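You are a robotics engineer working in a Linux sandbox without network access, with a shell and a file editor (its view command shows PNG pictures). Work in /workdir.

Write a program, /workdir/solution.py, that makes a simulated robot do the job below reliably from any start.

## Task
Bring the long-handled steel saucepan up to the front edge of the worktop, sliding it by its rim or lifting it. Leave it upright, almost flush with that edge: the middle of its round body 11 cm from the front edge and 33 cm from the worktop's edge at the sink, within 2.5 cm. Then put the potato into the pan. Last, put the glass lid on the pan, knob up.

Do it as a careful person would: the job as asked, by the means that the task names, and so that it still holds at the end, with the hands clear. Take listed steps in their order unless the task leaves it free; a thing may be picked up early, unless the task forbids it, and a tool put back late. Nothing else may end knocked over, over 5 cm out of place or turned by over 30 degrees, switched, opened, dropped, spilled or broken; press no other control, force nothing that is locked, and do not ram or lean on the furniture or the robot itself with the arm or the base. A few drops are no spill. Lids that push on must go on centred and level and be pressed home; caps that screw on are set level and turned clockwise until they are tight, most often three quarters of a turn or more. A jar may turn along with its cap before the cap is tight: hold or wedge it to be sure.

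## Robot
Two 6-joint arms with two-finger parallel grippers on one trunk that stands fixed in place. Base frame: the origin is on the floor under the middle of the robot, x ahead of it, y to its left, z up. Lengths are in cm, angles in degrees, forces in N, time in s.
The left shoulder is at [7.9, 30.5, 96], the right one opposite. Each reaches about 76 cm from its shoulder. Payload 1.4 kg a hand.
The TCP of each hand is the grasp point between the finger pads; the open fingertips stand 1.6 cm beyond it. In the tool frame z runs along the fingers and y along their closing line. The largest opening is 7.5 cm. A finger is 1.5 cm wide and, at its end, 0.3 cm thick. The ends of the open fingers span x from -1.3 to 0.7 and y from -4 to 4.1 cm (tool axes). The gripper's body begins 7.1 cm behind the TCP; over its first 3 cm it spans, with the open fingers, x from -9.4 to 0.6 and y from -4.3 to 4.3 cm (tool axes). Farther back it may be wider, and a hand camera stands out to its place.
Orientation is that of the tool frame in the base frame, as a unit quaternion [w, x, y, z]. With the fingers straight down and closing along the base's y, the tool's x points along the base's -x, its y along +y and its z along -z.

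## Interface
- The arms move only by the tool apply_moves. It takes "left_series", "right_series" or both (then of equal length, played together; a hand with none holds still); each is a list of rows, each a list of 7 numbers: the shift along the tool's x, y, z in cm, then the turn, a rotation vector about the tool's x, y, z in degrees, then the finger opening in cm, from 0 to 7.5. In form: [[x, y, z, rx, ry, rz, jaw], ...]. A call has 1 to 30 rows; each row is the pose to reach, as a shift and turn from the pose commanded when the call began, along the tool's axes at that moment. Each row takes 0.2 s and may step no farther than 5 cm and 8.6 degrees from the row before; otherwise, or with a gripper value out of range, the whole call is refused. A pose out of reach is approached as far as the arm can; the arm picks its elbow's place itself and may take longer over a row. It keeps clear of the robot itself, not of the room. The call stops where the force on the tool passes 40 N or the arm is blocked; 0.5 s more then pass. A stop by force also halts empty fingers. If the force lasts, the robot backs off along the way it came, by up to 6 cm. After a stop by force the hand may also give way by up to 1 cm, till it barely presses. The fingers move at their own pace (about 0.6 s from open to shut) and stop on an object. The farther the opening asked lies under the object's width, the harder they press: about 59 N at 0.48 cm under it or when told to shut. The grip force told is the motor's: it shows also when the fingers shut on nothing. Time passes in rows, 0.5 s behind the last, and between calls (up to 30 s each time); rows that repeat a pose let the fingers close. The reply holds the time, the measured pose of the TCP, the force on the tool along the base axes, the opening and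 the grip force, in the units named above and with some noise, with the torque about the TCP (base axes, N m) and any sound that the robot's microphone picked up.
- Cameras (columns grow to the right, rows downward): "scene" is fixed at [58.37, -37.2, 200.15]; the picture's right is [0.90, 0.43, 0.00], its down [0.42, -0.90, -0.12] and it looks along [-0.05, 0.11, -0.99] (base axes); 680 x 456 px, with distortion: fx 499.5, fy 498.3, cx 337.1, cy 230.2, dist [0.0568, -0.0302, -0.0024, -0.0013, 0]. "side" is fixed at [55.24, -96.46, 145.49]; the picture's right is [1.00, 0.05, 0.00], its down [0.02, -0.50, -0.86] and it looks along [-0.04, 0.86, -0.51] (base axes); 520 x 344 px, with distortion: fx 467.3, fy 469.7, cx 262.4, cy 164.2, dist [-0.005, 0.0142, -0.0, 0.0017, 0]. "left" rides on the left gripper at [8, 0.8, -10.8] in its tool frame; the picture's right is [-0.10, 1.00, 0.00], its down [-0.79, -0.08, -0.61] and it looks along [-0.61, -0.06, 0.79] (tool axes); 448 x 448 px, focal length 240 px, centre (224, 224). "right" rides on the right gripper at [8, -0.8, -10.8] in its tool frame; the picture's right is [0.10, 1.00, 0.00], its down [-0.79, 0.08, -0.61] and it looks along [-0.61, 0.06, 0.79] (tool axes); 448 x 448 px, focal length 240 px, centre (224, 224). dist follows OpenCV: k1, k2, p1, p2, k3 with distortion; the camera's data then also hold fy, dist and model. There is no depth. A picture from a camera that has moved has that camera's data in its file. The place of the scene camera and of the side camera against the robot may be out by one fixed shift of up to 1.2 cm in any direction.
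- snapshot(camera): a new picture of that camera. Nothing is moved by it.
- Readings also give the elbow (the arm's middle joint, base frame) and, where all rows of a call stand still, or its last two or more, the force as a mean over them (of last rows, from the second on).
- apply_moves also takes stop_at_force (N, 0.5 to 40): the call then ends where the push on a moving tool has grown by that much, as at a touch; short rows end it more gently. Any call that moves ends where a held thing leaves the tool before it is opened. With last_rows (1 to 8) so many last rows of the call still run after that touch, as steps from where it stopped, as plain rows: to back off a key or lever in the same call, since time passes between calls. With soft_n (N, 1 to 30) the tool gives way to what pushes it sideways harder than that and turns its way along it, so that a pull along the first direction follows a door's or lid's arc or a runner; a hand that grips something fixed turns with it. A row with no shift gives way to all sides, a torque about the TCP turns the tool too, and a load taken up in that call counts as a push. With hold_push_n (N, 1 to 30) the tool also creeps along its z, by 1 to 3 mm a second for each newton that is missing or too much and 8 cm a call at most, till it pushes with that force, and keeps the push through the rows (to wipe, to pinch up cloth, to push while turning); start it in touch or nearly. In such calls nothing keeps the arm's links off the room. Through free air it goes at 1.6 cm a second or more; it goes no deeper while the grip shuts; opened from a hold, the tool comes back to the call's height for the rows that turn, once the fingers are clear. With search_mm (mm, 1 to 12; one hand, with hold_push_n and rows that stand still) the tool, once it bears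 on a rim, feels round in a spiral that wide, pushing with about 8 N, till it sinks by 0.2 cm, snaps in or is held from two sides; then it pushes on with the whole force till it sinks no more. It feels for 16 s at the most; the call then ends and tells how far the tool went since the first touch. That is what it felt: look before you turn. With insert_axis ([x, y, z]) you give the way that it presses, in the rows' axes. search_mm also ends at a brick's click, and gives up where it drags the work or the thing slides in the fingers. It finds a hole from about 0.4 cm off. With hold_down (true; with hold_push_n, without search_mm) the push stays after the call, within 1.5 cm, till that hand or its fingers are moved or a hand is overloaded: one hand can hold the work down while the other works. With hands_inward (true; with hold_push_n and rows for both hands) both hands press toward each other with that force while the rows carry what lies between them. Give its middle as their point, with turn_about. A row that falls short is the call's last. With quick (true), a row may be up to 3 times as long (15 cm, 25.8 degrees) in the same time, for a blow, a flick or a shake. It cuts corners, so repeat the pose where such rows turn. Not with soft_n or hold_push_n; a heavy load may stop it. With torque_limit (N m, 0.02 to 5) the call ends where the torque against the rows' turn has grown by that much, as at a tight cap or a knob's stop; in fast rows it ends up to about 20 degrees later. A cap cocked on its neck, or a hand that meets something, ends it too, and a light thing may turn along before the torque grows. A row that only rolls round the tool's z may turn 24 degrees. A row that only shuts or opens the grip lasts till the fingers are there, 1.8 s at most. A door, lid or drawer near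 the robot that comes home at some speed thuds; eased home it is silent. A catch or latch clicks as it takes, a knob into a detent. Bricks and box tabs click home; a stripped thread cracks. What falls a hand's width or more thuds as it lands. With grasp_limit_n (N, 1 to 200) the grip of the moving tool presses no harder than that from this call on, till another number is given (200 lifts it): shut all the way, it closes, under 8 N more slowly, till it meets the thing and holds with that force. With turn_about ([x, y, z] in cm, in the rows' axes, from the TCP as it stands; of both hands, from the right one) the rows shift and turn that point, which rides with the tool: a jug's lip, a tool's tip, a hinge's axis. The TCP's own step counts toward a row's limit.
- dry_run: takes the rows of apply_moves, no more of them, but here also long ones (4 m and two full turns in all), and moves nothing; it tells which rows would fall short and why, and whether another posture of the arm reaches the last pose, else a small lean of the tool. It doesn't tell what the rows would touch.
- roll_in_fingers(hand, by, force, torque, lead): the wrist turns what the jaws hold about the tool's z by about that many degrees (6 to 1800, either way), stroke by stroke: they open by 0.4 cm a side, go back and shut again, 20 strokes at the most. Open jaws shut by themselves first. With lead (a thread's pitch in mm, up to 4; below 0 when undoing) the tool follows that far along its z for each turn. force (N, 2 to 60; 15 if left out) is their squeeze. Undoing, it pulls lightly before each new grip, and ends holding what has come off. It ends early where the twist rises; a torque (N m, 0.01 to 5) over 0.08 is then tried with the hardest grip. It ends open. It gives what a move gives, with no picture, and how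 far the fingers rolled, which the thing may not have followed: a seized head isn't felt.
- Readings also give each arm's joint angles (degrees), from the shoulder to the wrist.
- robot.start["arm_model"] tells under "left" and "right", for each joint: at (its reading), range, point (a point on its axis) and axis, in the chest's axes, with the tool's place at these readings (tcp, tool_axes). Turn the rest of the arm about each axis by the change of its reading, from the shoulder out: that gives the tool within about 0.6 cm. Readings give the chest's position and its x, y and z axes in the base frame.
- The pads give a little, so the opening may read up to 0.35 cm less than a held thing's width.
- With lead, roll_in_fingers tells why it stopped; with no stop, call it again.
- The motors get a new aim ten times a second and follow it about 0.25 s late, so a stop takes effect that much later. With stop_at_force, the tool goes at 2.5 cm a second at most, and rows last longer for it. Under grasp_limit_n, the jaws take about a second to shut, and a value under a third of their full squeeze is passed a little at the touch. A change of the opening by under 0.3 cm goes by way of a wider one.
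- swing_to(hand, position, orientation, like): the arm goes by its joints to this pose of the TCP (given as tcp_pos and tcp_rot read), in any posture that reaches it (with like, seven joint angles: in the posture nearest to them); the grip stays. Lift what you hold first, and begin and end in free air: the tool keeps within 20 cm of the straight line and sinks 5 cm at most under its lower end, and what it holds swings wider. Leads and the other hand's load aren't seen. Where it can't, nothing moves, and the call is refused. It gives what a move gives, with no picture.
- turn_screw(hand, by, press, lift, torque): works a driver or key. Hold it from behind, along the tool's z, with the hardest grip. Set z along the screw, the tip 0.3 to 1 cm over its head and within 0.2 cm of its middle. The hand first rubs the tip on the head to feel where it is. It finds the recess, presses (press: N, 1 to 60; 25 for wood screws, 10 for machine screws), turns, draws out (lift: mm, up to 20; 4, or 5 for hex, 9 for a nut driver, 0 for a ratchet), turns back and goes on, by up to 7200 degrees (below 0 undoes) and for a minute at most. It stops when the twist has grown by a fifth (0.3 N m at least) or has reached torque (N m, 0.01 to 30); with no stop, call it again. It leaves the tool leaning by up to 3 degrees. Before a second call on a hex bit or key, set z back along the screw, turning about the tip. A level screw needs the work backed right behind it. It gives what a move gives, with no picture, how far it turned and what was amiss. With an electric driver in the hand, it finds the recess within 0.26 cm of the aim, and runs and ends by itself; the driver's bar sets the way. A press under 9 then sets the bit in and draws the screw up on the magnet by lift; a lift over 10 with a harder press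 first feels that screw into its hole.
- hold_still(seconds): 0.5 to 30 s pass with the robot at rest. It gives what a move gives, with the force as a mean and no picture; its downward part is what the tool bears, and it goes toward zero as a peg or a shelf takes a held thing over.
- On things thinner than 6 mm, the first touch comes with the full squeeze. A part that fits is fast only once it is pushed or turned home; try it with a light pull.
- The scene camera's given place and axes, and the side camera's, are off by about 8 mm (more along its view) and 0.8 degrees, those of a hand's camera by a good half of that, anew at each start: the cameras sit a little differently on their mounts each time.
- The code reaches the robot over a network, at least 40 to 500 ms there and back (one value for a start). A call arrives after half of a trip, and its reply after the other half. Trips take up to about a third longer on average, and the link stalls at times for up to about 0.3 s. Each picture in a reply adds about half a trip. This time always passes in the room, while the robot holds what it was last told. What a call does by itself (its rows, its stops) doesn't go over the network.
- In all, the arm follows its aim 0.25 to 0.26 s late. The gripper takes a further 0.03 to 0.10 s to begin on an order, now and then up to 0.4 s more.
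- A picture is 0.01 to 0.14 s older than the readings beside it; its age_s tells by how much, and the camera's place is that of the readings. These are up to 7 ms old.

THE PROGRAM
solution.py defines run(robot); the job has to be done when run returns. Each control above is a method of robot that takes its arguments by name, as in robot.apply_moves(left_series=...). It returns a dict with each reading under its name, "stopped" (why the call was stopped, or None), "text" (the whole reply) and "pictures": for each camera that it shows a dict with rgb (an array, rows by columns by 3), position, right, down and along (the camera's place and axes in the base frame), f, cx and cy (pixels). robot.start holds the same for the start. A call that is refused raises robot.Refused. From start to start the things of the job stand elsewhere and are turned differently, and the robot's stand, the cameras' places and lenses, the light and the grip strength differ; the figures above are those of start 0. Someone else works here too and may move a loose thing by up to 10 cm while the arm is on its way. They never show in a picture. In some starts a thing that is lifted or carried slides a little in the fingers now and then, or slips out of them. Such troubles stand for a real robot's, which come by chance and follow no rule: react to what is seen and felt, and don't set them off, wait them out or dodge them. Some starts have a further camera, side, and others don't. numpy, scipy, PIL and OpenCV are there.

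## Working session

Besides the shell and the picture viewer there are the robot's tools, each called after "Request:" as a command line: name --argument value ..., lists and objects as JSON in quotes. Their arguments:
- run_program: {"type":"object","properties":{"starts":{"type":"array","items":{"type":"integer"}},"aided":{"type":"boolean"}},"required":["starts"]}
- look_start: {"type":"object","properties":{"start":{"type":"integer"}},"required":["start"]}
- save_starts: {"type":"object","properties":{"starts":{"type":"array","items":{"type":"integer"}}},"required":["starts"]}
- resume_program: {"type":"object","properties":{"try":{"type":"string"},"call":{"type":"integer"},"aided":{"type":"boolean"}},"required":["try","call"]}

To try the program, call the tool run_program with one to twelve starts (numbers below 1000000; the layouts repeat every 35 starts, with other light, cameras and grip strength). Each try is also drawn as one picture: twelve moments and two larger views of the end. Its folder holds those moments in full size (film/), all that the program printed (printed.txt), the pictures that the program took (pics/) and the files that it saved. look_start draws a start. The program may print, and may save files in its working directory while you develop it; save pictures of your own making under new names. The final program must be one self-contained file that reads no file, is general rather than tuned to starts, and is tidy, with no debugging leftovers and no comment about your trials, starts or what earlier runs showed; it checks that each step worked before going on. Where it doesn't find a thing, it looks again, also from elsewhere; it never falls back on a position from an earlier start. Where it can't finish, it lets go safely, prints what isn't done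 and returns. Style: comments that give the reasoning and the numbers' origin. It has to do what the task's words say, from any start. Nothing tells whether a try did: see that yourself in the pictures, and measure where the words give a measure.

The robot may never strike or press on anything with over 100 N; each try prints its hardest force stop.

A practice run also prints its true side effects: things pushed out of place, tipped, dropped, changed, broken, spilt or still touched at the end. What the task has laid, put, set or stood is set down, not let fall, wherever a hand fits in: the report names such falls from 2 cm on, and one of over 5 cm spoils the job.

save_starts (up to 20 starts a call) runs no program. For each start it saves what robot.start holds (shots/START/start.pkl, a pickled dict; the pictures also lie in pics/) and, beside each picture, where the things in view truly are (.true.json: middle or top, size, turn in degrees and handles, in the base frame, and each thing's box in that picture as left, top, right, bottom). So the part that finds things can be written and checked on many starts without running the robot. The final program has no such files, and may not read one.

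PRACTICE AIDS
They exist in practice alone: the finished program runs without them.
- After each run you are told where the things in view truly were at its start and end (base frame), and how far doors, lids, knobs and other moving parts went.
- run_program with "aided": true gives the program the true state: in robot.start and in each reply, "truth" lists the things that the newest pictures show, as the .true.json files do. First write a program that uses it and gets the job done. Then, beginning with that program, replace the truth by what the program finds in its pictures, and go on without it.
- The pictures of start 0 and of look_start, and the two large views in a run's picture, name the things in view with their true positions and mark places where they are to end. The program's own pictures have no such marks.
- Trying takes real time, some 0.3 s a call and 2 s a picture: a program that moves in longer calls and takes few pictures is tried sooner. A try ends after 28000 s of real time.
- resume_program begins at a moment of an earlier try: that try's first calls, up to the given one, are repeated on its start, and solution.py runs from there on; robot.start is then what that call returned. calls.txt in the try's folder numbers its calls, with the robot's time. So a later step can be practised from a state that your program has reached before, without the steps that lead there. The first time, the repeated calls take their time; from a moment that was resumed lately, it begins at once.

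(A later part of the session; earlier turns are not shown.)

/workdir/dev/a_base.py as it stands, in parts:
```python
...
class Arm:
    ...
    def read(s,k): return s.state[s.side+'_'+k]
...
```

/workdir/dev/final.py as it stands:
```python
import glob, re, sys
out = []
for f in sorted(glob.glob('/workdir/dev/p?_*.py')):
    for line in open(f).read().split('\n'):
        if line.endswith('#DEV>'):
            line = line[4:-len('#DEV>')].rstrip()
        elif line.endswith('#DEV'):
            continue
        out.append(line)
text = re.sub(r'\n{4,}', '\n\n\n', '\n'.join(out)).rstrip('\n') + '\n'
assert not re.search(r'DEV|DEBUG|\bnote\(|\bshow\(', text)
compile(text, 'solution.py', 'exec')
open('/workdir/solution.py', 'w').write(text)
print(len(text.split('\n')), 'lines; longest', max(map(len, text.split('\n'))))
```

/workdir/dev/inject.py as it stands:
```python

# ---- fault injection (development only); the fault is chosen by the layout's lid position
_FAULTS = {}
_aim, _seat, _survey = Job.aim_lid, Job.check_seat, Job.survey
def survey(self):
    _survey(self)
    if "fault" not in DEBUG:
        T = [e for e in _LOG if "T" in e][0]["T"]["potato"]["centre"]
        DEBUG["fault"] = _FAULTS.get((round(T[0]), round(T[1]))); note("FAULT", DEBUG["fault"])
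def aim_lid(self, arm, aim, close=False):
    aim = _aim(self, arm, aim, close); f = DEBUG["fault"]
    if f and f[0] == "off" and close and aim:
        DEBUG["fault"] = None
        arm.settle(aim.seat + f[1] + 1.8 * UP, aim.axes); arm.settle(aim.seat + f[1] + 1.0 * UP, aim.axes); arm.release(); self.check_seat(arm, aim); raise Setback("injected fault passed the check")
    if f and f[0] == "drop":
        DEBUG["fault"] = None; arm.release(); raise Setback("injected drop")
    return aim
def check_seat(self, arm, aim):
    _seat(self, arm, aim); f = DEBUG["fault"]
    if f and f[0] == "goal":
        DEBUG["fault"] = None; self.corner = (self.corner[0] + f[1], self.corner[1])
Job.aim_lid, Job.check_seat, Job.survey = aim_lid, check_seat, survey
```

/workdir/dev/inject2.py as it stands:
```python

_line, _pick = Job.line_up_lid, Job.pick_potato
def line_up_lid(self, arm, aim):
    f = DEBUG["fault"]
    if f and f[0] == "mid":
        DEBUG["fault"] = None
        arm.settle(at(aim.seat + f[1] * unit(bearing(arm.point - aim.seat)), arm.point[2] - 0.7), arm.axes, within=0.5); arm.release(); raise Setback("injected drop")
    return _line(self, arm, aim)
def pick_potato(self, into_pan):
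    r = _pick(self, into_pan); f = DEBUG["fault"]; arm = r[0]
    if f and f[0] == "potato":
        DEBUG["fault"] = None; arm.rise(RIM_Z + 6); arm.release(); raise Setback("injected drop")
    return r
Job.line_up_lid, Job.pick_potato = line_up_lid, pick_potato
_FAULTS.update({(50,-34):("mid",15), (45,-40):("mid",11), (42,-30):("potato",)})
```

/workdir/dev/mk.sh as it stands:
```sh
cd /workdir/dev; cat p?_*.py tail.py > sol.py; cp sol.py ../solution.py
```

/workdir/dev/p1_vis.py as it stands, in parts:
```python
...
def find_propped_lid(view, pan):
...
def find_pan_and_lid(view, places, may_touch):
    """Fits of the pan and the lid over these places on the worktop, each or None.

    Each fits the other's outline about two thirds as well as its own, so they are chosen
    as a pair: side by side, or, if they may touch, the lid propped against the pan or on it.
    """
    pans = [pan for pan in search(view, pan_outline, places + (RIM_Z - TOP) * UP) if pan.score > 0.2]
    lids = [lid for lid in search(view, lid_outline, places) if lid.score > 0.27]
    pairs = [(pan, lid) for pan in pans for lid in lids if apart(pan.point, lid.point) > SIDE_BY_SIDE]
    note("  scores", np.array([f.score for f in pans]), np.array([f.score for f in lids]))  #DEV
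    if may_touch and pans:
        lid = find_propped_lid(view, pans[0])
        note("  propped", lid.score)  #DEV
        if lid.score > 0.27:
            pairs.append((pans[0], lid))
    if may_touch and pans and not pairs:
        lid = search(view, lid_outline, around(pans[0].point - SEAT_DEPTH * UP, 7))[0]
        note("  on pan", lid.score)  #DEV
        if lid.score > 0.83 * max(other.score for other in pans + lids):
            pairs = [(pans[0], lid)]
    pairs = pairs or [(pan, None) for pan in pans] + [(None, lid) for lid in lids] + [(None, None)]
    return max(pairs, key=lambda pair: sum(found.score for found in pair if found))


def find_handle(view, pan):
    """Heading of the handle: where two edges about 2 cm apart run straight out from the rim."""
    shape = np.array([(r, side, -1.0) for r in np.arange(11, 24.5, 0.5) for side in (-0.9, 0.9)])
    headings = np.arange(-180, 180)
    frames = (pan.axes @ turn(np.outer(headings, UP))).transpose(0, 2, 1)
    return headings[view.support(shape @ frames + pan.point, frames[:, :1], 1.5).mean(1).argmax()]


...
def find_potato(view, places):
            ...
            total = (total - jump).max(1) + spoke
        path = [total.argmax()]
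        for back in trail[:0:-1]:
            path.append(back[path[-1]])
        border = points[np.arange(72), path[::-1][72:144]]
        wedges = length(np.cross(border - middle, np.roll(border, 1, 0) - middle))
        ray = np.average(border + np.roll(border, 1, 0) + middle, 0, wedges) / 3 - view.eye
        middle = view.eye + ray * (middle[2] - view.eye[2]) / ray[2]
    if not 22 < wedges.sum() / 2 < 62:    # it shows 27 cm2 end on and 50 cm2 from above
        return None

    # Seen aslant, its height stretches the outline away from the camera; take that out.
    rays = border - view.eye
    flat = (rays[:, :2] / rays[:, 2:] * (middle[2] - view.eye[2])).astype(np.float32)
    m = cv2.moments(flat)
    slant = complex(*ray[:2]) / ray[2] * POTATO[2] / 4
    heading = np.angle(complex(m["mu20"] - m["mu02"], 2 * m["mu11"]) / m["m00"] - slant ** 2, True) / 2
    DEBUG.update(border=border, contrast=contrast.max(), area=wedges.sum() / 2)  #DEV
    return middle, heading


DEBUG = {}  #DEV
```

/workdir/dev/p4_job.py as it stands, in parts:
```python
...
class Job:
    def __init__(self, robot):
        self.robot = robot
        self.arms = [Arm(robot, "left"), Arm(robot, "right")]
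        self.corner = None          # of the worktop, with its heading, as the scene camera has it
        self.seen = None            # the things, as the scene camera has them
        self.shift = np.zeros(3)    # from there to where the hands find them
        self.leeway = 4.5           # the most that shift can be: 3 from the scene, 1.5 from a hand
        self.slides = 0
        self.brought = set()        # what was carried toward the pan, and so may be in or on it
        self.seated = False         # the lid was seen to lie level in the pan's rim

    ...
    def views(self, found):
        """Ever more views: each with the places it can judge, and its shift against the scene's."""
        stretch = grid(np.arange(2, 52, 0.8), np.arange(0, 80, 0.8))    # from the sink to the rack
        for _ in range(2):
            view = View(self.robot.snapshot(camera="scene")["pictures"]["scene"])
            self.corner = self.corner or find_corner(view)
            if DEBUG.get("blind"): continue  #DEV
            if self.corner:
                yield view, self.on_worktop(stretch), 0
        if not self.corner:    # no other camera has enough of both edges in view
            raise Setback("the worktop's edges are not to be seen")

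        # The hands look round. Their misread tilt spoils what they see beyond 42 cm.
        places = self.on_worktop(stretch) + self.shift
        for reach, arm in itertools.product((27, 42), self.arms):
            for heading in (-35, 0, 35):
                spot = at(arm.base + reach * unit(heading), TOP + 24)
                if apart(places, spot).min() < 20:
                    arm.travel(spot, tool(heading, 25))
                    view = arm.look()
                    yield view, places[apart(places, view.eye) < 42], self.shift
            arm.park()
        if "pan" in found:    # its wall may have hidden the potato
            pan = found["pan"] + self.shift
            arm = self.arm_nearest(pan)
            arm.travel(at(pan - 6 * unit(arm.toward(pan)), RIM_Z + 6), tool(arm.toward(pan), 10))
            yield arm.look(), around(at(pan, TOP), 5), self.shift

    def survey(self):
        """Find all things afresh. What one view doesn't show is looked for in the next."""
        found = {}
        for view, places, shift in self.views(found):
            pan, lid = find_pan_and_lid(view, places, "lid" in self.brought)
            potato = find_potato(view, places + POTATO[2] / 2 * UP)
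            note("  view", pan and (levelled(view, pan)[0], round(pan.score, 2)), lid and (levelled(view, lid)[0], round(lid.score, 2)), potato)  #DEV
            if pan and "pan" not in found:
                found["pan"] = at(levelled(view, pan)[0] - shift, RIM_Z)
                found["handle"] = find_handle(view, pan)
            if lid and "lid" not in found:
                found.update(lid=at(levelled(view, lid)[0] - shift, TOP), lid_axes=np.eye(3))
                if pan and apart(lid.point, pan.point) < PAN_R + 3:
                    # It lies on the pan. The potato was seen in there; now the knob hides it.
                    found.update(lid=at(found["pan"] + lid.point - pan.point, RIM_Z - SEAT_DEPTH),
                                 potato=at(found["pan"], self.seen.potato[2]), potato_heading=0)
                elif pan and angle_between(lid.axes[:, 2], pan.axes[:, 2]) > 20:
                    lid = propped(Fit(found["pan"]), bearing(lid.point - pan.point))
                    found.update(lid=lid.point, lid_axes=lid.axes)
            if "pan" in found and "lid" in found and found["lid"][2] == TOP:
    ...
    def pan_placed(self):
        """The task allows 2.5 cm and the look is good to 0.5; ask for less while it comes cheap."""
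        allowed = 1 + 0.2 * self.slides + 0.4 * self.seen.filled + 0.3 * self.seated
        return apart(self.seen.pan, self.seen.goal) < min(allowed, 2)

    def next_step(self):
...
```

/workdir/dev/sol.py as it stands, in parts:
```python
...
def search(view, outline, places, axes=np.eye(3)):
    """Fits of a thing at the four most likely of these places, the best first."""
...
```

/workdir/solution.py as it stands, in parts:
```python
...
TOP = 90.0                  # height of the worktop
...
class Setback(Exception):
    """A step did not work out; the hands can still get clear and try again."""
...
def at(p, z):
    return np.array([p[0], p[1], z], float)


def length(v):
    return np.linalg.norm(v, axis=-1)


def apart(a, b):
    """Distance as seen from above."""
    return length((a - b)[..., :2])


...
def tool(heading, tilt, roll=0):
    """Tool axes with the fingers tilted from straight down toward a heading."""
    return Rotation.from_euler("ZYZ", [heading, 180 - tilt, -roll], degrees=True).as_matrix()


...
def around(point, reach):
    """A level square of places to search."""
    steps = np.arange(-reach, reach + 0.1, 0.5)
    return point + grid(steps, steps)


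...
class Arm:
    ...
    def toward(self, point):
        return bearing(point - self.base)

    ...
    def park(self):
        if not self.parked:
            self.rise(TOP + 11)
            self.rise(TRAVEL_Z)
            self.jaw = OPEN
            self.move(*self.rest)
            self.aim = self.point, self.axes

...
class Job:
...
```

View /workdir/runs/034_start421/film.png

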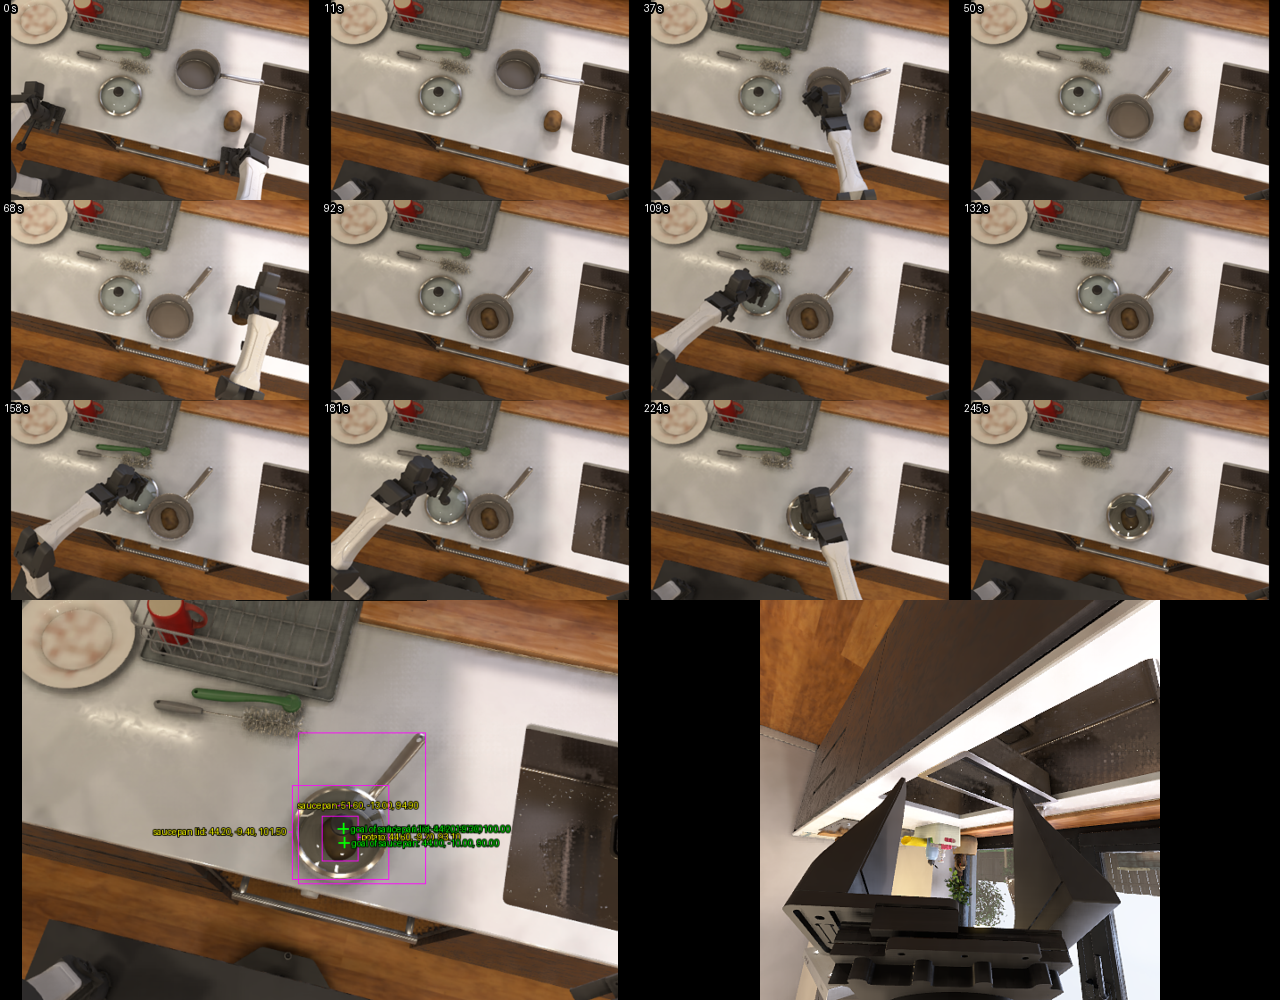

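```bash
cd /workdir; python3 - <<'E'
import glob,re,numpy as np
R=[]
num=r'-?\d+\.?\d*'
for f in sorted(glob.glob('runs/*/notes.txt')):
    cam=None;T={}
    for l in open(f):
        if l.startswith('#'):
            cam=l.split()[1]
            for k in ('pan','lid'):
                m=re.search(k+r' \[([^\]]*)\]',l)
                if m: T[k]=np.array(m.group(1).split(),float)
        elif l.startswith('  view') and cam!='scene' and 'pan' in T:
            m=re.match(r'  view (None|\(\(\[[^\]]*\]\), \([^)]*\)\)) (None|\(\(\[[^\]]*\]\), \([^)]*\)\))',l)
            if not m: continue
            for k,g in zip(('pan','lid'),m.groups()):
                if g!='None':
                    v=np.array(re.findall(num,g),float)
                    R.append((k,f.split('/')[1],v[3],np.linalg.norm(v[:2]-T[k][:2]),v[2],T['lid'][2]>98))
for k in ('pan','lid'):
    for name,sel in (('wrong (>3 cm)',lambda r:r[3]>3),('right, open',lambda r:r[3]<=3 and not r[5]),('right, covered',lambda r:r[3]<=3 and r[5])):
        x=[r for r in R if r[0]==k and sel(r)]
        print(k,name,len(x),sorted({float(r[2]) for r in x}),sorted({r[1] for r in x}) if 'wrong' in name else '')
E
```

```text
pan wrong (>3 cm) 18 [0.2, 0.21, 0.22, 0.23, 0.24, 0.3] ['016_start143', '024_start465', '028_start426', '034_start420']
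pan right, open 72 [0.2, 0.22, 0.23, 0.26, 0.27, 0.28, 0.3, 0.34, 0.35, 0.36, 0.37, 0.38, 0.39, 0.4, 0.41, 0.42, 0.44, 0.45, 0.46, 0.47, 0.48, 0.5, 0.51, 0.52, 0.54, 0.55, 0.56, 0.57, 0.58, 0.59] 
pan right, covered 4 [0.23, 0.26, 0.32] 
lid wrong (>3 cm) 4 [0.29, 0.3, 0.31] ['016_start143']
lid right, open 119 [0.29, 0.3, 0.31, 0.34, 0.35, 0.36, 0.37, 0.38, 0.39, 0.4, 0.43, 0.44, 0.45, 0.46, 0.47, 0.48, 0.49, 0.5, 0.51, 0.52, 0.53, 0.54, 0.55, 0.56, 0.57] 
lid right, covered 5 [0.27, 0.28, 0.29, 0.34, 0.39] 
```

```bash
cd /workdir/dev; python3 - <<'E'
def edit(f,*pairs):
    s=open(f).read()
    for a,b in pairs:
        assert s.count(a)==1,(f,a,s.count(a)); s=s.replace(a,b)
    open(f,'w').write(s)
edit('p1_vis.py',
("""the lid propped against the pan or on it.
""","""the lid propped against the pan or on it.
    In so wide a search chance edges score up to 0.24; only a pan under the lid may do worse.
"""),
("""    pairs = [(pan, lid) for pan in pans for lid in lids if apart""","""    bare = [pan for pan in pans if pan.score > 0.27]
    pairs = [(pan, lid) for pan in bare for lid in lids if apart"""),
("[(pan, None) for pan in pans]","[(pan, None) for pan in bare]"))
E
cat > inject3.py <<'E'

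_sight = Job.sight
def sight(self, view, name, *a, **k):
    f = DEBUG["fault"]
    if f and f[0] == "lame" and name == f[1]:
        arm = min(self.arms, key=lambda arm: length(arm.point - view.pivot))
        if DEBUG.setdefault("lame", arm.side) == arm.side: raise Setback("injected: lame " + arm.side)
    if f and f[0] == "noscene" and name == f[1]:
        DEBUG["blind"] = True; DEBUG["fault"] = None; raise Setback("injected: scene camera off")
    return _sight(self, view, name, *a, **k)
Job.sight = sight
_FAULTS.update({(45,-40):("lame","lid"), (45,-46):("noscene","lid"), (47,-39):("noscene","lid"), (46,-42):("lame","lid"), (53,-22):("mid",12)})
E
sh mk.sh; cat inject.py inject2.py inject3.py >> ../solution.py
```

```text
(no output)
```

Request:
run_program --starts '[420,423,461,430,428]' --aided true

```text
start 420: the program ran to its end; ended at 641 s after 366 calls; force stops 0; side effects: none; picture: runs/035_start420/film.png
truly, at the start (base frame, cm): saucepan middle [72.0, -34.1, 94.9], turned -90.0 degrees; long worktop top [47.0, 22.0, 90.0], turned -90.0 degrees; potato middle [45.2, -45.6, 92.6], turned -173.0 degrees; saucepan lid middle [50.0, 3.0, 92.9], turned -90.0 degrees; dishwasher start button middle [35.4, -43.5, 79.1], slid to -0.0 (shut 0.0, open 0.2); dishwasher program dial middle [34.5, -15.7, 79.7], turned to 0.0 degrees (shut 0.0, open 240.0); cutlery drawer middle [53.2, 40.5, 72.7], slid to 0.0 (shut 0.0, open 46.0); bottle brush middle [63.5, 10.0, 93.2], turned -92.0 degrees
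truly, at the end (base frame, cm): saucepan middle [52.1, -23.7, 94.9], turned -31.0 degrees; long worktop top [47.0, 22.0, 90.0], turned -90.0 degrees; potato middle [45.6, -19.4, 93.1], turned -160.0 degrees; saucepan lid middle [44.9, -19.5, 101.6], turned -124.0 degrees
truly, parts that move: dishwasher start button slides from 0 (shut) to 2 (open) mm: -0 at the start, -0 to -0 on the way, -0 at the end; dishwasher program dial turns from 0 (shut) to 240 (open) degrees: 0 at the start, 0 to 0 on the way, 0 at the end; cutlery drawer slides from 0 (shut) to 460 (open) mm: 0 at the start, 0 to 0 on the way, 0 at the end; dishwasher power button slides from 0 (shut) to 2 (open) mm: -0 at the start, -0 to -0 on the way, -0 at the end
Looking again: injected: scene camera off
Looking again: neither arm reaches the lid's knob
Looking again: neither arm reaches the lid's knob
Looking again: neither arm reaches the lid's knob
Looking again: neither arm reaches the lid's knob
Looking again: neither arm reaches the lid's knob
Looking again: neither arm reaches the lid's knob
Looking again: neither arm reaches the lid's knob
Looking again: neither arm reaches the lid's knob
Not done: the pan is not at the front edge; the potato is not in the pan; the lid is not on the pan

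start 423: the program ran to its end; ended at 1018 s after 504 calls; force stops 0; side effects: none; picture: runs/035_start423/film.png
truly, at the start (base frame, cm): saucepan middle [71.5, -26.6, 94.9], turned -90.0 degrees; long worktop top [52.0, 32.0, 90.0], turned -90.0 degrees; potato middle [47.0, -38.9, 92.6], turned 122.0 degrees; saucepan lid middle [53.7, 21.6, 92.9], turned -86.0 degrees; dishwasher start button middle [40.4, -33.5, 79.1], slid to -0.0 (shut 0.0, open 0.2); dishwasher program dial middle [39.5, -5.7, 79.7], turned to 0.0 degrees (shut 0.0, open 240.0); dishwasher power button middle [40.4, 0.0, 79.1], slid to -0.0 (shut 0.0, open 0.2); cutlery drawer middle [58.2, 50.5, 72.7], slid to 0.0 (shut 0.0, open 46.0); bottle brush middle [68.5, 20.0, 93.2], turned -92.0 degrees
truly, at the end (base frame, cm): saucepan middle [52.7, -13.7, 94.9], turned -51.0 degrees; long worktop top [52.0, 32.0, 90.0], turned -90.0 degrees; potato middle [47.5, -7.6, 93.1], turned -145.0 degrees; saucepan lid middle [53.7, 21.6, 92.9], turned -86.0 degrees
truly, parts that move: dishwasher start button slides from 0 (shut) to 2 (open) mm: -0 at the start, -0 to -0 on the way, -0 at the end; dishwasher program dial turns from 0 (shut) to 240 (open) degrees: 0 at the start, 0 to 0 on the way, 0 at the end; dishwasher power button slides from 0 (shut) to 2 (open) mm: -0 at the start, -0 to -0 on the way, -0 at the end; cutlery drawer slides from 0 (shut) to 460 (open) mm: 0 at the start, 0 to 0 on the way, 0 at the end
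Looking again: the pan is not where it was
Looking again: injected: scene camera off
Looking again: the pan has been moved
Looking again: the potato is not where it was
Looking again: the potato is not where it was
Looking again: the potato has been moved
Looking again: the potato can't be found
Looking again: the potato can't be found
Looking again: the potato can't be found
Looking again: the potato can't be found
Not done: the potato is not in the pan; the lid is not on the pan

start 461: the program ran to its end; ended at 205 s after 118 calls; force stops 0; side effects: none; picture: runs/035_start461/film.png
truly, at the start (base frame, cm): saucepan middle [70.1, -25.8, 94.9], turned -90.0 degrees; long worktop top [47.0, 27.0, 90.0], turned -90.0 degrees; potato middle [45.1, -39.8, 92.6], turned 168.0 degrees; saucepan lid middle [50.0, 8.0, 92.9], turned -90.0 degrees; dishwasher start button middle [35.4, -38.6, 79.1], slid to -0.0 (shut 0.0, open 0.2); dishwasher program dial middle [34.5, -10.8, 79.7], turned to 0.0 degrees (shut 0.0, open 240.0); cutlery drawer middle [53.2, 45.5, 72.7], slid to 0.0 (shut 0.0, open 46.0); bottle brush middle [63.5, 15.0, 93.2], turned -92.0 degrees
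truly, at the end (base frame, cm): saucepan middle [50.6, -20.4, 94.9], turned -44.0 degrees; long worktop top [47.0, 27.0, 90.0], turned -90.0 degrees; potato middle [44.4, -14.4, 93.1], turned -156.0 degrees; saucepan lid middle [44.5, -14.7, 101.6], turned -112.0 degrees
truly, parts that move: dishwasher start button slides from 0 (shut) to 2 (open) mm: -0 at the start, -0 to -0 on the way, -0 at the end; dishwasher program dial turns from 0 (shut) to 240 (open) degrees: 0 at the start, 0 to 0 on the way, 0 at the end; cutlery drawer slides from 0 (shut) to 460 (open) mm: 0 at the start, 0 to 0 on the way, 0 at the end
Looking again: injected: lame right
Looking again: injected: lame right
Looking again: injected: lame right
Looking again: injected: lame right
Done: the pan stands at the front edge, with the potato in it and the lid on.

start 430: the program ran to its end; ended at 219 s after 124 calls; force stops 0; side effects: none; picture: runs/035_start430/film.png
truly, at the start (base frame, cm): saucepan middle [66.7, -25.5, 94.9], turned -90.0 degrees; long worktop top [42.0, 27.0, 90.0], turned -90.0 degrees; potato middle [46.2, -41.8, 92.6], turned -70.0 degrees; saucepan lid middle [45.0, 8.0, 92.9], turned -90.0 degrees; dishwasher start button middle [30.4, -38.6, 79.1], slid to -0.0 (shut 0.0, open 0.2); bottle brush middle [58.5, 15.0, 93.2], turned -92.0 degrees; cutlery drawer middle [48.2, 45.5, 72.7], slid to 0.0 (shut 0.0, open 46.0); dish brush middle [65.5, 12.0, 92.0], turned -86.0 degrees; dishwasher program dial middle [29.5, -10.8, 79.7], turned to 0.0 degrees (shut 0.0, open 240.0)
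truly, at the end (base frame, cm): saucepan middle [45.6, -19.9, 94.9], turned -44.0 degrees; long worktop top [42.0, 27.0, 90.0], turned -90.0 degrees; potato middle [39.0, -14.3, 93.1], turned 28.0 degrees; saucepan lid middle [39.6, -14.2, 101.6], turned -114.0 degrees
truly, parts that move: dishwasher start button slides from 0 (shut) to 2 (open) mm: -0 at the start, -0 to -0 on the way, -0 at the end; cutlery drawer slides from 0 (shut) to 460 (open) mm: 0 at the start, 0 to 0 on the way, 0 at the end; dishwasher program dial turns from 0 (shut) to 240 (open) degrees: 0 at the start, 0 to 0 on the way, 0 at the end; dishwasher power button slides from 0 (shut) to 2 (open) mm: -0 at the start, -0 to -0 on the way, -0 at the end
Looking again: injected: lame right
Looking again: injected: lame right
Looking again: injected: lame right
Done: the pan stands at the front edge, with the potato in it and the lid on.

start 428: the program ran to its end; ended at 197 s after 112 calls; force stops 0; side effects: none; picture: runs/035_start428/film.png
truly, at the start (base frame, cm): saucepan middle [72.8, -14.6, 94.9], turned -90.0 degrees; long worktop top [52.0, 47.0, 90.0], turned -90.0 degrees; potato middle [52.9, -21.7, 92.6], turned 175.0 degrees; saucepan lid middle [55.0, 28.0, 92.9], turned -90.0 degrees; dishwasher program dial middle [39.5, 9.3, 79.7], turned to 0.0 degrees (shut 0.0, open 240.0); bottle brush middle [68.5, 35.0, 93.2], turned -92.0 degrees
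truly, at the end (base frame, cm): saucepan middle [54.4, -0.7, 94.9], turned -45.0 degrees; long worktop top [52.0, 47.0, 90.0], turned -90.0 degrees; potato middle [49.1, 5.4, 93.1], turned -133.0 degrees; saucepan lid middle [48.6, 5.3, 101.5], turned -95.0 degrees
truly, parts that move: dishwasher program dial turns from 0 (shut) to 240 (open) degrees: 0 at the start, 0 to 0 on the way, 0 at the end; dishwasher start button slides from 0 (shut) to 2 (open) mm: -0 at the start, -0 to -0 on the way, -0 at the end
Looking again: injected drop
Done: the pan stands at the front edge, with the potato in it and the lid on.
```

```bash
cd /workdir/dev; python3 final.py
```

```text
1262 lines; longest 104
```

```bash
cd /workdir/runs; for s in 420 423; do echo == $s; sed -n '/scene camera off/,$p' 035_start$s/notes.txt | grep -E "^#[0-9]+ (left|right)|scores|  view|SURVEY|on pan|STEP|SETBACK" | awk '/^#/{h=$1" "$2; full=$0; next} /scores/{printf "%s %s", h, $0; next} /on pan/{printf "%s", $0; next} /SURVEY/{print; sub(/^[^p]*pan/,"   TRUE pan",full); print full; next} {print}' | sed 's/  */ /g; s/[()]//g' | cut -c1-200 | head -42; done
```

```text
== 420
SETBACK injected: scene camera off
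#79 left scores [0.23] [0.46 0.46 0.46 0.45] view None [49.9 , 1.88, 90.43], 0.46 None
#82 left scores [] [0.43 0.43 0.43 0.42] view None [49.81, 2.85, 90.27], 0.43 None
#86 right scores [0.21] [] view None None None
#89 right scores [0.54 0.51] [] view [ 45.73, -19.71, 99.23], 0.54 None [ 46.1 , -19.12, 92.65], -25.22584075372642
SURVEY [ 43.86 -20.39 90. ] [ 45.5 -19.87 99.4 ] -34 [ 45.87 -19.28 92.65] -25.23 [49.66 1.72 90. ] pan off [1.64 0.52 9.4 ]
 TRUE pan [ 44.99 -19.43 94.9 ] y-31 t0 pot [ 45.6 -19.4 93.1] y-160 t0 lid [50. 3. 92.9] y-90 t0
STEP put_lid
#133 left scores [] [] view None None None
#136 left scores [] [] view None None None
#140 right scores [0.21] [] view [ 47.97, -56.53, 100.99], 0.21 [ 66.93, -62.5 , 117.47], 0.33 None
#143 right scores [0.43 0.42] [0.44 0.35] on pan 0.53 view [ 45.24, -19.83, 99.86], 0.43 [ 45.72, -19.76, 98.23], 0.53 [ 44.29, -19.47, 92.65], 5.317993652411874
SURVEY [ 43.86 -20.39 90. ] [ 48.33 -56.65 99.4 ] -133 [ 44.66 -19.59 92.65] 5.32 [ 63.17 -61.12 94.3 ] pan off [ 4.47 -36.26 9.4 ]
 TRUE pan [ 44.99 -19.43 94.9 ] y-31 t0 pot [ 45.6 -19.4 93.1] y-160 t0 lid [ 44.9 -19.2 101.6] y-115 t0
STEP move_lid_aside
SETBACK neither arm reaches the lid's knob
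#149 left scores [] [] view None None None
#152 left scores [] [] view None None None
#156 right scores [] [] view None None None
#159 right scores [0.41 0.4 ] [0.42 0.33] on pan 0.51 view [ 45.24, -19.76, 99.89], 0.41 [ 45.69, -19.78, 98.33], 0.51 [ 46.91, -18.91, 92.65], -58.64730190769722
SURVEY [ 43.86 -20.39 90. ] [ 45.42 -19.82 99.4 ] -36 [ 45.42 -19.82 92.65] 0 [ 45.84 -19.63 98.65] pan off [1.56 0.57 9.4 ]
 TRUE pan [ 44.99 -19.43 94.9 ] y-31 t0 pot [ 45.6 -19.4 93.1] y-160 t0 lid [ 44.9 -19.2 101.6] y-115 t0
STEP put_lid
#199 left scores [] [] view None None None
#202 left scores [] [] view None None None
#206 right scores [0.21] [] view [ 48.47, -56.41, 100.63], 0.21 [ 67.36, -62.61, 117.55], 0.35 None
#209 right scores [0.43 0.42 0.21] [0.43 0.34 0.29] on pan 0.52 view [ 45.33, -19.92, 99.83], 0.43 [ 45.78, -19.82, 98.29], 0.52 [ 44.75, -19.45, 92.65], 1.8227039737163016
SURVEY [ 43.86 -20.39 90. ] [ 48.86 -56.53 99.4 ] -144 [ 45.15 -19.57 92.65] 1.82 [ 63.69 -61.05 94.3 ] pan off [ 5. -36.14 9.4 ]
 TRUE pan [ 44.99 -19.43 94.9 ] y-31 t0 pot [ 45.6 -19.4 93.1] y-160 t0 lid [ 45. -19.3 101.5] y-119 t0
STEP move_lid_aside
SETBACK neither arm reaches the lid's knob
#215 left scores [] [] view None None None
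#218 left scores [] [] view None None None
#222 right scores [0.22] [] view [ 47.93, -56.59, 101.5 ], 0.22 [ 66.93, -62.69, 117.71], 0.31 None
#225 right scores [0.44 0.42 0.2 ] [0.43 0.34] on pan 0.52 view [ 45.28, -19.84, 99.86], 0.44 [ 45.66, -19.81, 98.21], 0.52 [ 46.89, -18.94, 92.65], -57.157696147919005
SURVEY [ 43.86 -20.39 90. ] [ 48.12 -56.65 99.4 ] -138 [ 47.08 -19. 92.65] -57.16 [ 62.9 -61.32 94.3 ] pan off [ 4.27 -36.26 9.4 ]
 TRUE pan [ 44.99 -19.43 94.9 ] y-31 t0 pot [ 45.6 -19.4 93.1] y-160 t0 lid [ 45. -19.3 101.5] y-119 t0
STEP move_lid_aside
SETBACK neither arm reaches the lid's knob
#231 left scores [] [] view None None None
#234 left scores [] [] view None None None
#238 right scores [0.22] [] view [ 48.33, -56.52, 101.65], 0.22 [ 67.11, -62.43, 117.79], 0.3 None
== 423
SETBACK injected: scene camera off
#71 left scores [0.24 0.23 0.21 0.2 ] [0.46 0.44 0.42 0.4 ] view None [53.12, 22.19, 91.48], 0.46 None
#74 left scores [] [0.4 0.36 0.36 0.36] view None [54.6 , 23.24, 91.16], 0.4 None
#77 left scores [] [] view None None None
#81 right scores [] [] view None None None
#84 right scores [0.38 0.35 0.34] [] view [ 50.64, -11.28, 99.73], 0.38 None [ 53.04, -10.89, 92.65], 21.605216445270237
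SURVEY [ 49.55 -10.2 90. ] [ 50.93 -11.55 99.4 ] -61 [ 53.33 -11.16 92.65] 21.61 [53.41 21.92 90. ] pan off [ 1.38 -1.35 9.4 ]
 TRUE pan [ 49.43 -10.69 94.9 ] y-59 t0 pot [ 49.1 -10.8 93.1] y-152 t0 lid [53.7 21.6 92.9] y-86 t0
STEP slide_pan
#107 left scores [0.24 0.22] [0.46 0.44 0.43 0.4 ] view None [52.97, 22.14, 91.24], 0.46 None
#110 left scores [] [0.39 0.36 0.35 0.35] view None [54.56, 23.01, 91.32], 0.39 [37.11, 11.47, 92.65], -75.91865011685522
#113 left scores [] [] view None None None
#117 right scores [] [] view None None None
#120 right scores [0.37 0.34 0.33] [] view [ 50.09, -10.33, 99.68], 0.37 None None
SURVEY [ 49.55 -10.2 90. ] [ 51.39 -11.56 99.4 ] -59 [38.41 10.25 92.65] -75.92 [54.27 20.92 90. ] pan off [ 1.84 -1.36 9.4 ]
 TRUE pan [ 48.98 -10.04 94.9 ] y-57 t0 pot [ 48.6 -10.2 93.1] y-151 t0 lid [53.7 21.6 92.9] y-86 t0
STEP slide_pan
#143 left scores [0.23] [0.47 0.45 0.41 0.41] view None [52.97, 22.14, 91.21], 0.47 None
#146 left scores [] [0.38 0.36 0.35 0.34] view None [54.75, 23.16, 90.97], 0.38 [36.99, 12.98, 92.65], -79.75521212641891
#149 left scores [] [] view None None None
#153 right scores [] [] view None None None
#156 right scores [0.4 0.37 0.36] [] view [48.85, -9.47, 99.95], 0.4 None [46.53, -8.76, 92.65], -65.84003259538243
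SURVEY [ 49.55 -10.2 90. ] [ 51.11 -11.39 99.4 ] -58 [39.25 11.06 92.65] -79.76 [55.22 20.22 90. ] pan off [ 1.56 -1.19 9.4 ]
 TRUE pan [47.96 -9.22 94.9 ] y-56 t0 pot [47.7 -9.4 93.1] y-150 t0 lid [53.7 21.6 92.9] y-86 t0
STEP slide_pan
#179 left scores [0.24 0.21 0.2 ] [0.46 0.44 0.42 0.39] view None [52.98, 22.01, 91.3 ], 0.46 None
#182 left scores [] [0.39 0.36 0.36 0.35] view None [54.79, 23.39, 91.03], 0.39 [36.91, 12.93, 92.65], -79.85430209303608
#185 left scores [] [] view None None None
#189 right scores [] [] view None None None
#192 right scores [0.39 0.36 0.34 0.34] [] view [48.22, -8.86, 99.81], 0.39 None [47.11, -7.59, 92.65], 33.76877239956233
SURVEY [ 49.55 -10.2 90. ] [ 51.15 -11.47 99.4 ] -57 [39.84 10.32 92.65] -79.85 [55.91 19.4 90. ] pan off [ 1.6 -1.27 9.4 ]
 TRUE pan [47.2 -8.47 94.9 ] y-53 t0 pot [47.1 -8.6 93.1] y-149 t0 lid [53.7 21.6 92.9] y-86 t0
STEP slide_pan
SETBACK the pan has been moved
#202 left scores [0.24 0.23 0.2 ] [0.48 0.46 0.44 0.42] view None [52.98, 22.15, 91.23], 0.48 None
#205 left scores [] [0.38 0.35 0.34 0.33] view None [54.62, 23.34, 91.18], 0.38 [36.95, 13.04, 92.65], -81.96221792900552
#208 left scores [] [] view None None None
#212 right scores [] [] view None None None
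#215 right scores [0.41 0.38 0.37 0.34] [] view [ 48.29, -8.83, 100.05], 0.41 None [44.56, -8.58, 92.65], 53.28655053213051
SURVEY [ 49.55 -10.2 90. ] [ 49.75 -10.13 99.4 ] -54 [38.42 11.74 92.65] -81.96 [54.44 20.85 90. ] pan off [0.2 0.07 9.4 ]
 TRUE pan [47.2 -8.47 94.9 ] y-53 t0 pot [47.1 -8.6 93.1] y-149 t0 lid [53.7 21.6 92.9] y-86 t0
STEP put_potato
```

```bash
cd /workdir/dev; grep -h -B1 "propped 0.[3-9]" ../runs/0{28,29,34,35}_start4{21,28,29,61,26}/notes.txt 2>/dev/null | tr '\n' ' ' | cut -c1-900; echo; python3 - <<'E'
def edit(f,*pairs):
    s=open(f).read()
    for a,b in pairs:
        assert s.count(a)==1,(f,a,s.count(a)); s=s.replace(a,b)
    open(f,'w').write(s)
edit('p1_vis.py',
("""    if may_touch and pans:
        lid = find_propped_lid(view, pans[0])""","""    if may_touch and bare:
        lid = find_propped_lid(view, bare[0])"""),
("pairs.append((pans[0], lid))","pairs.append((bare[0], lid))"),
("""from above
        return None
""","""from above
        return None
    if apart(places, middle).min() > 1:    # the outline has led off the worktop, to the wooden floor
        return None
"""))
edit('p4_job.py',
("""        self.slides = 0
""","""        self.rough = False          # only a hand has seen the pan, which adds 1.5 cm of doubt
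        self.slides = 0
"""),
("""        # The hands look round.""","""        yield from self.look_into_pan(found)

        # The hands look round."""),
("""are not to be seen")

        yield from""","""are not to be seen")
        yield from"""),
("""        if "pan" in found:    # its wall may have hidden the potato
""","""        yield from self.look_into_pan(found)

    def look_into_pan(self, found):
        \"\"\"Its wall may have hidden the potato, and a lid on it may not have stood out.\"\"\"
        if "pan" in found:
"""),
("RIM_Z + 6), tool(arm.toward(pan), 10))","RIM_Z + 8), tool(arm.toward(pan), 10))"),
("""around(at(pan, TOP), 5), self.shift
""","""around(at(pan, TOP), 5), self.shift
            arm.park()
"""),
("""                found["handle"] = find_handle(view, pan)
""","""                found["handle"] = find_handle(view, pan)
                self.rough = view.pivot is not None
"""),
("< min(allowed, 2)\n","< min(allowed, 2) + 1.5 * self.rough\n"))
E
cat >> inject3.py <<'E'
_fp, _fpl = find_potato, find_pan_and_lid
def find_potato(view, places):
    f = DEBUG.get("fault")
    return None if f and f[0] == "hide" and "potato" in f and view.pivot is None else _fp(view, places)
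def find_pan_and_lid(view, places, may):
    f = DEBUG.get("fault"); pan, lid = _fpl(view, places, may)
    return pan, None if f and f[0] == "hide" and "lid" in f and view.pivot is None else lid
_FAULTS.update({(45,-40):("hide","lid"), (46,-42):("hide","potato"), (53,-22):("hide","potato","lid")})
E
sh mk.sh; cat inject.py inject2.py inject3.py >> ../solution.py
```

```text
  scores [0.38] []   propped 0.49 --   scores [0.41 0.35 0.33] []   propped 0.47 --   scores [0.42 0.38 0.35] [0.3]   propped 0.44 --   scores [0.48 0.41 0.41 0.24] []   propped 0.55 --   scores [0.48 0.43 0.41 0.22] []   propped 0.55 --   scores [0.43 0.36] []   propped 0.48 
```

Request:
run_program --starts '[420,423,461,430,428]' --aided true

```text
start 420: the program ran to its end; ended at 437 s after 245 calls; force stops 0; side effects: none; picture: runs/036_start420/film.png
truly, at the start (base frame, cm): saucepan middle [72.0, -34.1, 94.9], turned -90.0 degrees; long worktop top [47.0, 22.0, 90.0], turned -90.0 degrees; potato middle [45.2, -45.6, 92.6], turned -173.0 degrees; saucepan lid middle [50.0, 3.0, 92.9], turned -90.0 degrees; dishwasher start button middle [35.4, -43.5, 79.1], slid to -0.0 (shut 0.0, open 0.2); dishwasher program dial middle [34.5, -15.7, 79.7], turned to 0.0 degrees (shut 0.0, open 240.0); cutlery drawer middle [53.2, 40.5, 72.7], slid to 0.0 (shut 0.0, open 46.0); bottle brush middle [63.5, 10.0, 93.2], turned -92.0 degrees
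truly, at the end (base frame, cm): saucepan middle [49.5, -25.5, 94.9], turned -45.0 degrees; long worktop top [47.0, 22.0, 90.0], turned -90.0 degrees; potato middle [43.9, -19.8, 93.1], turned -161.0 degrees; saucepan lid middle [43.5, -19.8, 101.6], turned -120.0 degrees
truly, parts that move: dishwasher start button slides from 0 (shut) to 2 (open) mm: -0 at the start, -0 to -0 on the way, -0 at the end; dishwasher program dial turns from 0 (shut) to 240 (open) degrees: 0 at the start, 0 to 0 on the way, 0 at the end; cutlery drawer slides from 0 (shut) to 460 (open) mm: 0 at the start, 0 to 0 on the way, 0 at the end; dishwasher power button slides from 0 (shut) to 2 (open) mm: -0 at the start, -0 to -0 on the way, -0 at the end
Looking again: injected: scene camera off
Looking again: the lid is not where it was
Looking again: the lid is not where it was
Looking again: the lid is not where it was
Looking again: the lid is not where it was
Looking again: the lid is not where it was
Looking again: the lid is not where it was
Looking again: the lid is not where it was
Done: the pan stands at the front edge, with the potato in it and the lid on.

start 423: the program ran to its end; ended at 1418 s after 664 calls; force stops 0; side effects: none; picture: runs/036_start423/film.png
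truly, at the start (base frame, cm): saucepan middle [71.5, -26.6, 94.9], turned -90.0 degrees; long worktop top [52.0, 32.0, 90.0], turned -90.0 degrees; potato middle [47.0, -38.9, 92.6], turned 122.0 degrees; saucepan lid middle [53.7, 21.6, 92.9], turned -86.0 degrees; dishwasher start button middle [40.4, -33.5, 79.1], slid to -0.0 (shut 0.0, open 0.2); dishwasher program dial middle [39.5, -5.7, 79.7], turned to 0.0 degrees (shut 0.0, open 240.0); dishwasher power button middle [40.4, 0.0, 79.1], slid to -0.0 (shut 0.0, open 0.2); cutlery drawer middle [58.2, 50.5, 72.7], slid to 0.0 (shut 0.0, open 46.0); bottle brush middle [68.5, 20.0, 93.2], turned -92.0 degrees
truly, at the end (base frame, cm): saucepan middle [52.8, -17.2, 94.9], turned -57.0 degrees; long worktop top [52.0, 32.0, 90.0], turned -90.0 degrees; potato middle [47.9, -10.4, 93.1], turned -151.0 degrees; saucepan lid middle [48.3, -10.1, 101.5], turned -117.0 degrees
truly, parts that move: dishwasher start button slides from 0 (shut) to 2 (open) mm: -0 at the start, -0 to -0 on the way, -0 at the end; dishwasher program dial turns from 0 (shut) to 240 (open) degrees: 0 at the start, 0 to 0 on the way, 0 at the end; dishwasher power button slides from 0 (shut) to 2 (open) mm: -0 at the start, -0 to -0 on the way, -0 at the end; cutlery drawer slides from 0 (shut) to 460 (open) mm: 0 at the start, 0 to 0 on the way, 0 at the end
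Looking again: injected: scene camera off
Looking again: the lid is not where it was
Looking again: the lid can't be found
Looking again: the lid can't be found
Looking again: the lid can't be found
Looking again: the lid can't be found
Looking again: the lid can't be found
Looking again: the lid can't be found
Looking again: the lid can't be found
Looking again: the lid can't be found
Looking again: the lid can't be found
Looking again: the lid can't be found
Looking again: the lid can't be found
Not done: the lid is not on the pan

start 461: the program ran to its end; ended at 218 s after 122 calls; force stops 0; side effects: none; picture: runs/036_start461/film.png
truly, at the start (base frame, cm): saucepan middle [70.1, -25.8, 94.9], turned -90.0 degrees; long worktop top [47.0, 27.0, 90.0], turned -90.0 degrees; potato middle [45.1, -39.8, 92.6], turned 168.0 degrees; saucepan lid middle [50.0, 8.0, 92.9], turned -90.0 degrees; dishwasher start button middle [35.4, -38.6, 79.1], slid to -0.0 (shut 0.0, open 0.2); dishwasher program dial middle [34.5, -10.8, 79.7], turned to 0.0 degrees (shut 0.0, open 240.0); cutlery drawer middle [53.2, 45.5, 72.7], slid to 0.0 (shut 0.0, open 46.0); bottle brush middle [63.5, 15.0, 93.2], turned -92.0 degrees
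truly, at the end (base frame, cm): saucepan middle [50.3, -20.4, 94.9], turned -46.0 degrees; long worktop top [47.0, 27.0, 90.0], turned -90.0 degrees; potato middle [44.3, -14.2, 93.1], turned -156.0 degrees; saucepan lid middle [44.5, -14.2, 101.6], turned -94.0 degrees
truly, parts that move: dishwasher start button slides from 0 (shut) to 2 (open) mm: -0 at the start, -0 to -0 on the way, -0 at the end; dishwasher program dial turns from 0 (shut) to 240 (open) degrees: 0 at the start, 0 to 0 on the way, 0 at the end; cutlery drawer slides from 0 (shut) to 460 (open) mm: 0 at the start, 0 to 0 on the way, 0 at the end; dishwasher power button slides from 0 (shut) to 2 (open) mm: -0 at the start, -0 to -0 on the way, -0 at the end
Done: the pan stands at the front edge, with the potato in it and the lid on.

start 430: the program ran to its end; ended at 274 s after 154 calls; force stops 0; side effects: none; picture: runs/036_start430/film.png
truly, at the start (base frame, cm): saucepan middle [66.7, -25.5, 94.9], turned -90.0 degrees; long worktop top [42.0, 27.0, 90.0], turned -90.0 degrees; potato middle [46.2, -41.8, 92.6], turned -70.0 degrees; saucepan lid middle [45.0, 8.0, 92.9], turned -90.0 degrees; dishwasher start button middle [30.4, -38.6, 79.1], slid to -0.0 (shut 0.0, open 0.2); bottle brush middle [58.5, 15.0, 93.2], turned -92.0 degrees; cutlery drawer middle [48.2, 45.5, 72.7], slid to 0.0 (shut 0.0, open 46.0); dish brush middle [65.5, 12.0, 92.0], turned -86.0 degrees; dishwasher program dial middle [29.5, -10.8, 79.7], turned to 0.0 degrees (shut 0.0, open 240.0)
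truly, at the end (base frame, cm): saucepan middle [45.3, -19.7, 94.9], turned -51.0 degrees; long worktop top [42.0, 27.0, 90.0], turned -90.0 degrees; potato middle [39.4, -13.3, 93.1], turned 25.0 degrees; saucepan lid middle [40.1, -13.2, 101.6], turned -93.0 degrees
truly, parts that move: dishwasher start button slides from 0 (shut) to 2 (open) mm: -0 at the start, -0 to -0 on the way, -0 at the end; cutlery drawer slides from 0 (shut) to 460 (open) mm: 0 at the start, 0 to 0 on the way, 0 at the end; dishwasher program dial turns from 0 (shut) to 240 (open) degrees: 0 at the start, 0 to 0 on the way, 0 at the end; dishwasher power button slides from 0 (shut) to 2 (open) mm: -0 at the start, -0 to -0 on the way, -0 at the end
Done: the pan stands at the front edge, with the potato in it and the lid on.

start 428: the program ran to its end; ended at 298 s after 141 calls; force stops 0; side effects: none; picture: runs/036_start428/film.png
truly, at the start (base frame, cm): saucepan middle [72.8, -14.6, 94.9], turned -90.0 degrees; long worktop top [52.0, 47.0, 90.0], turned -90.0 degrees; potato middle [52.9, -21.7, 92.6], turned 175.0 degrees; saucepan lid middle [55.0, 28.0, 92.9], turned -90.0 degrees; dishwasher program dial middle [39.5, 9.3, 79.7], turned to 0.0 degrees (shut 0.0, open 240.0); bottle brush middle [68.5, 35.0, 93.2], turned -92.0 degrees
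truly, at the end (base frame, cm): saucepan middle [54.3, -0.4, 94.9], turned -45.0 degrees; long worktop top [52.0, 47.0, 90.0], turned -90.0 degrees; potato middle [48.8, 6.5, 93.1], turned -128.0 degrees; saucepan lid middle [48.5, 5.4, 101.6], turned -116.0 degrees
truly, parts that move: dishwasher program dial turns from 0 (shut) to 240 (open) degrees: 0 at the start, 0 to 0 on the way, 0 at the end; dishwasher power button slides from 0 (shut) to 2 (open) mm: -0 at the start, -0 to -0 on the way, -0 at the end; dishwasher start button slides from 0 (shut) to 2 (open) mm: -0 at the start, -0 to -0 on the way, -0 at the end
Looking again: the lid has been moved
Done: the pan stands at the front edge, with the potato in it and the lid on.
```

```bash
cd /workdir/dev; python3 final.py
```

```text
1272 lines; longest 104
```

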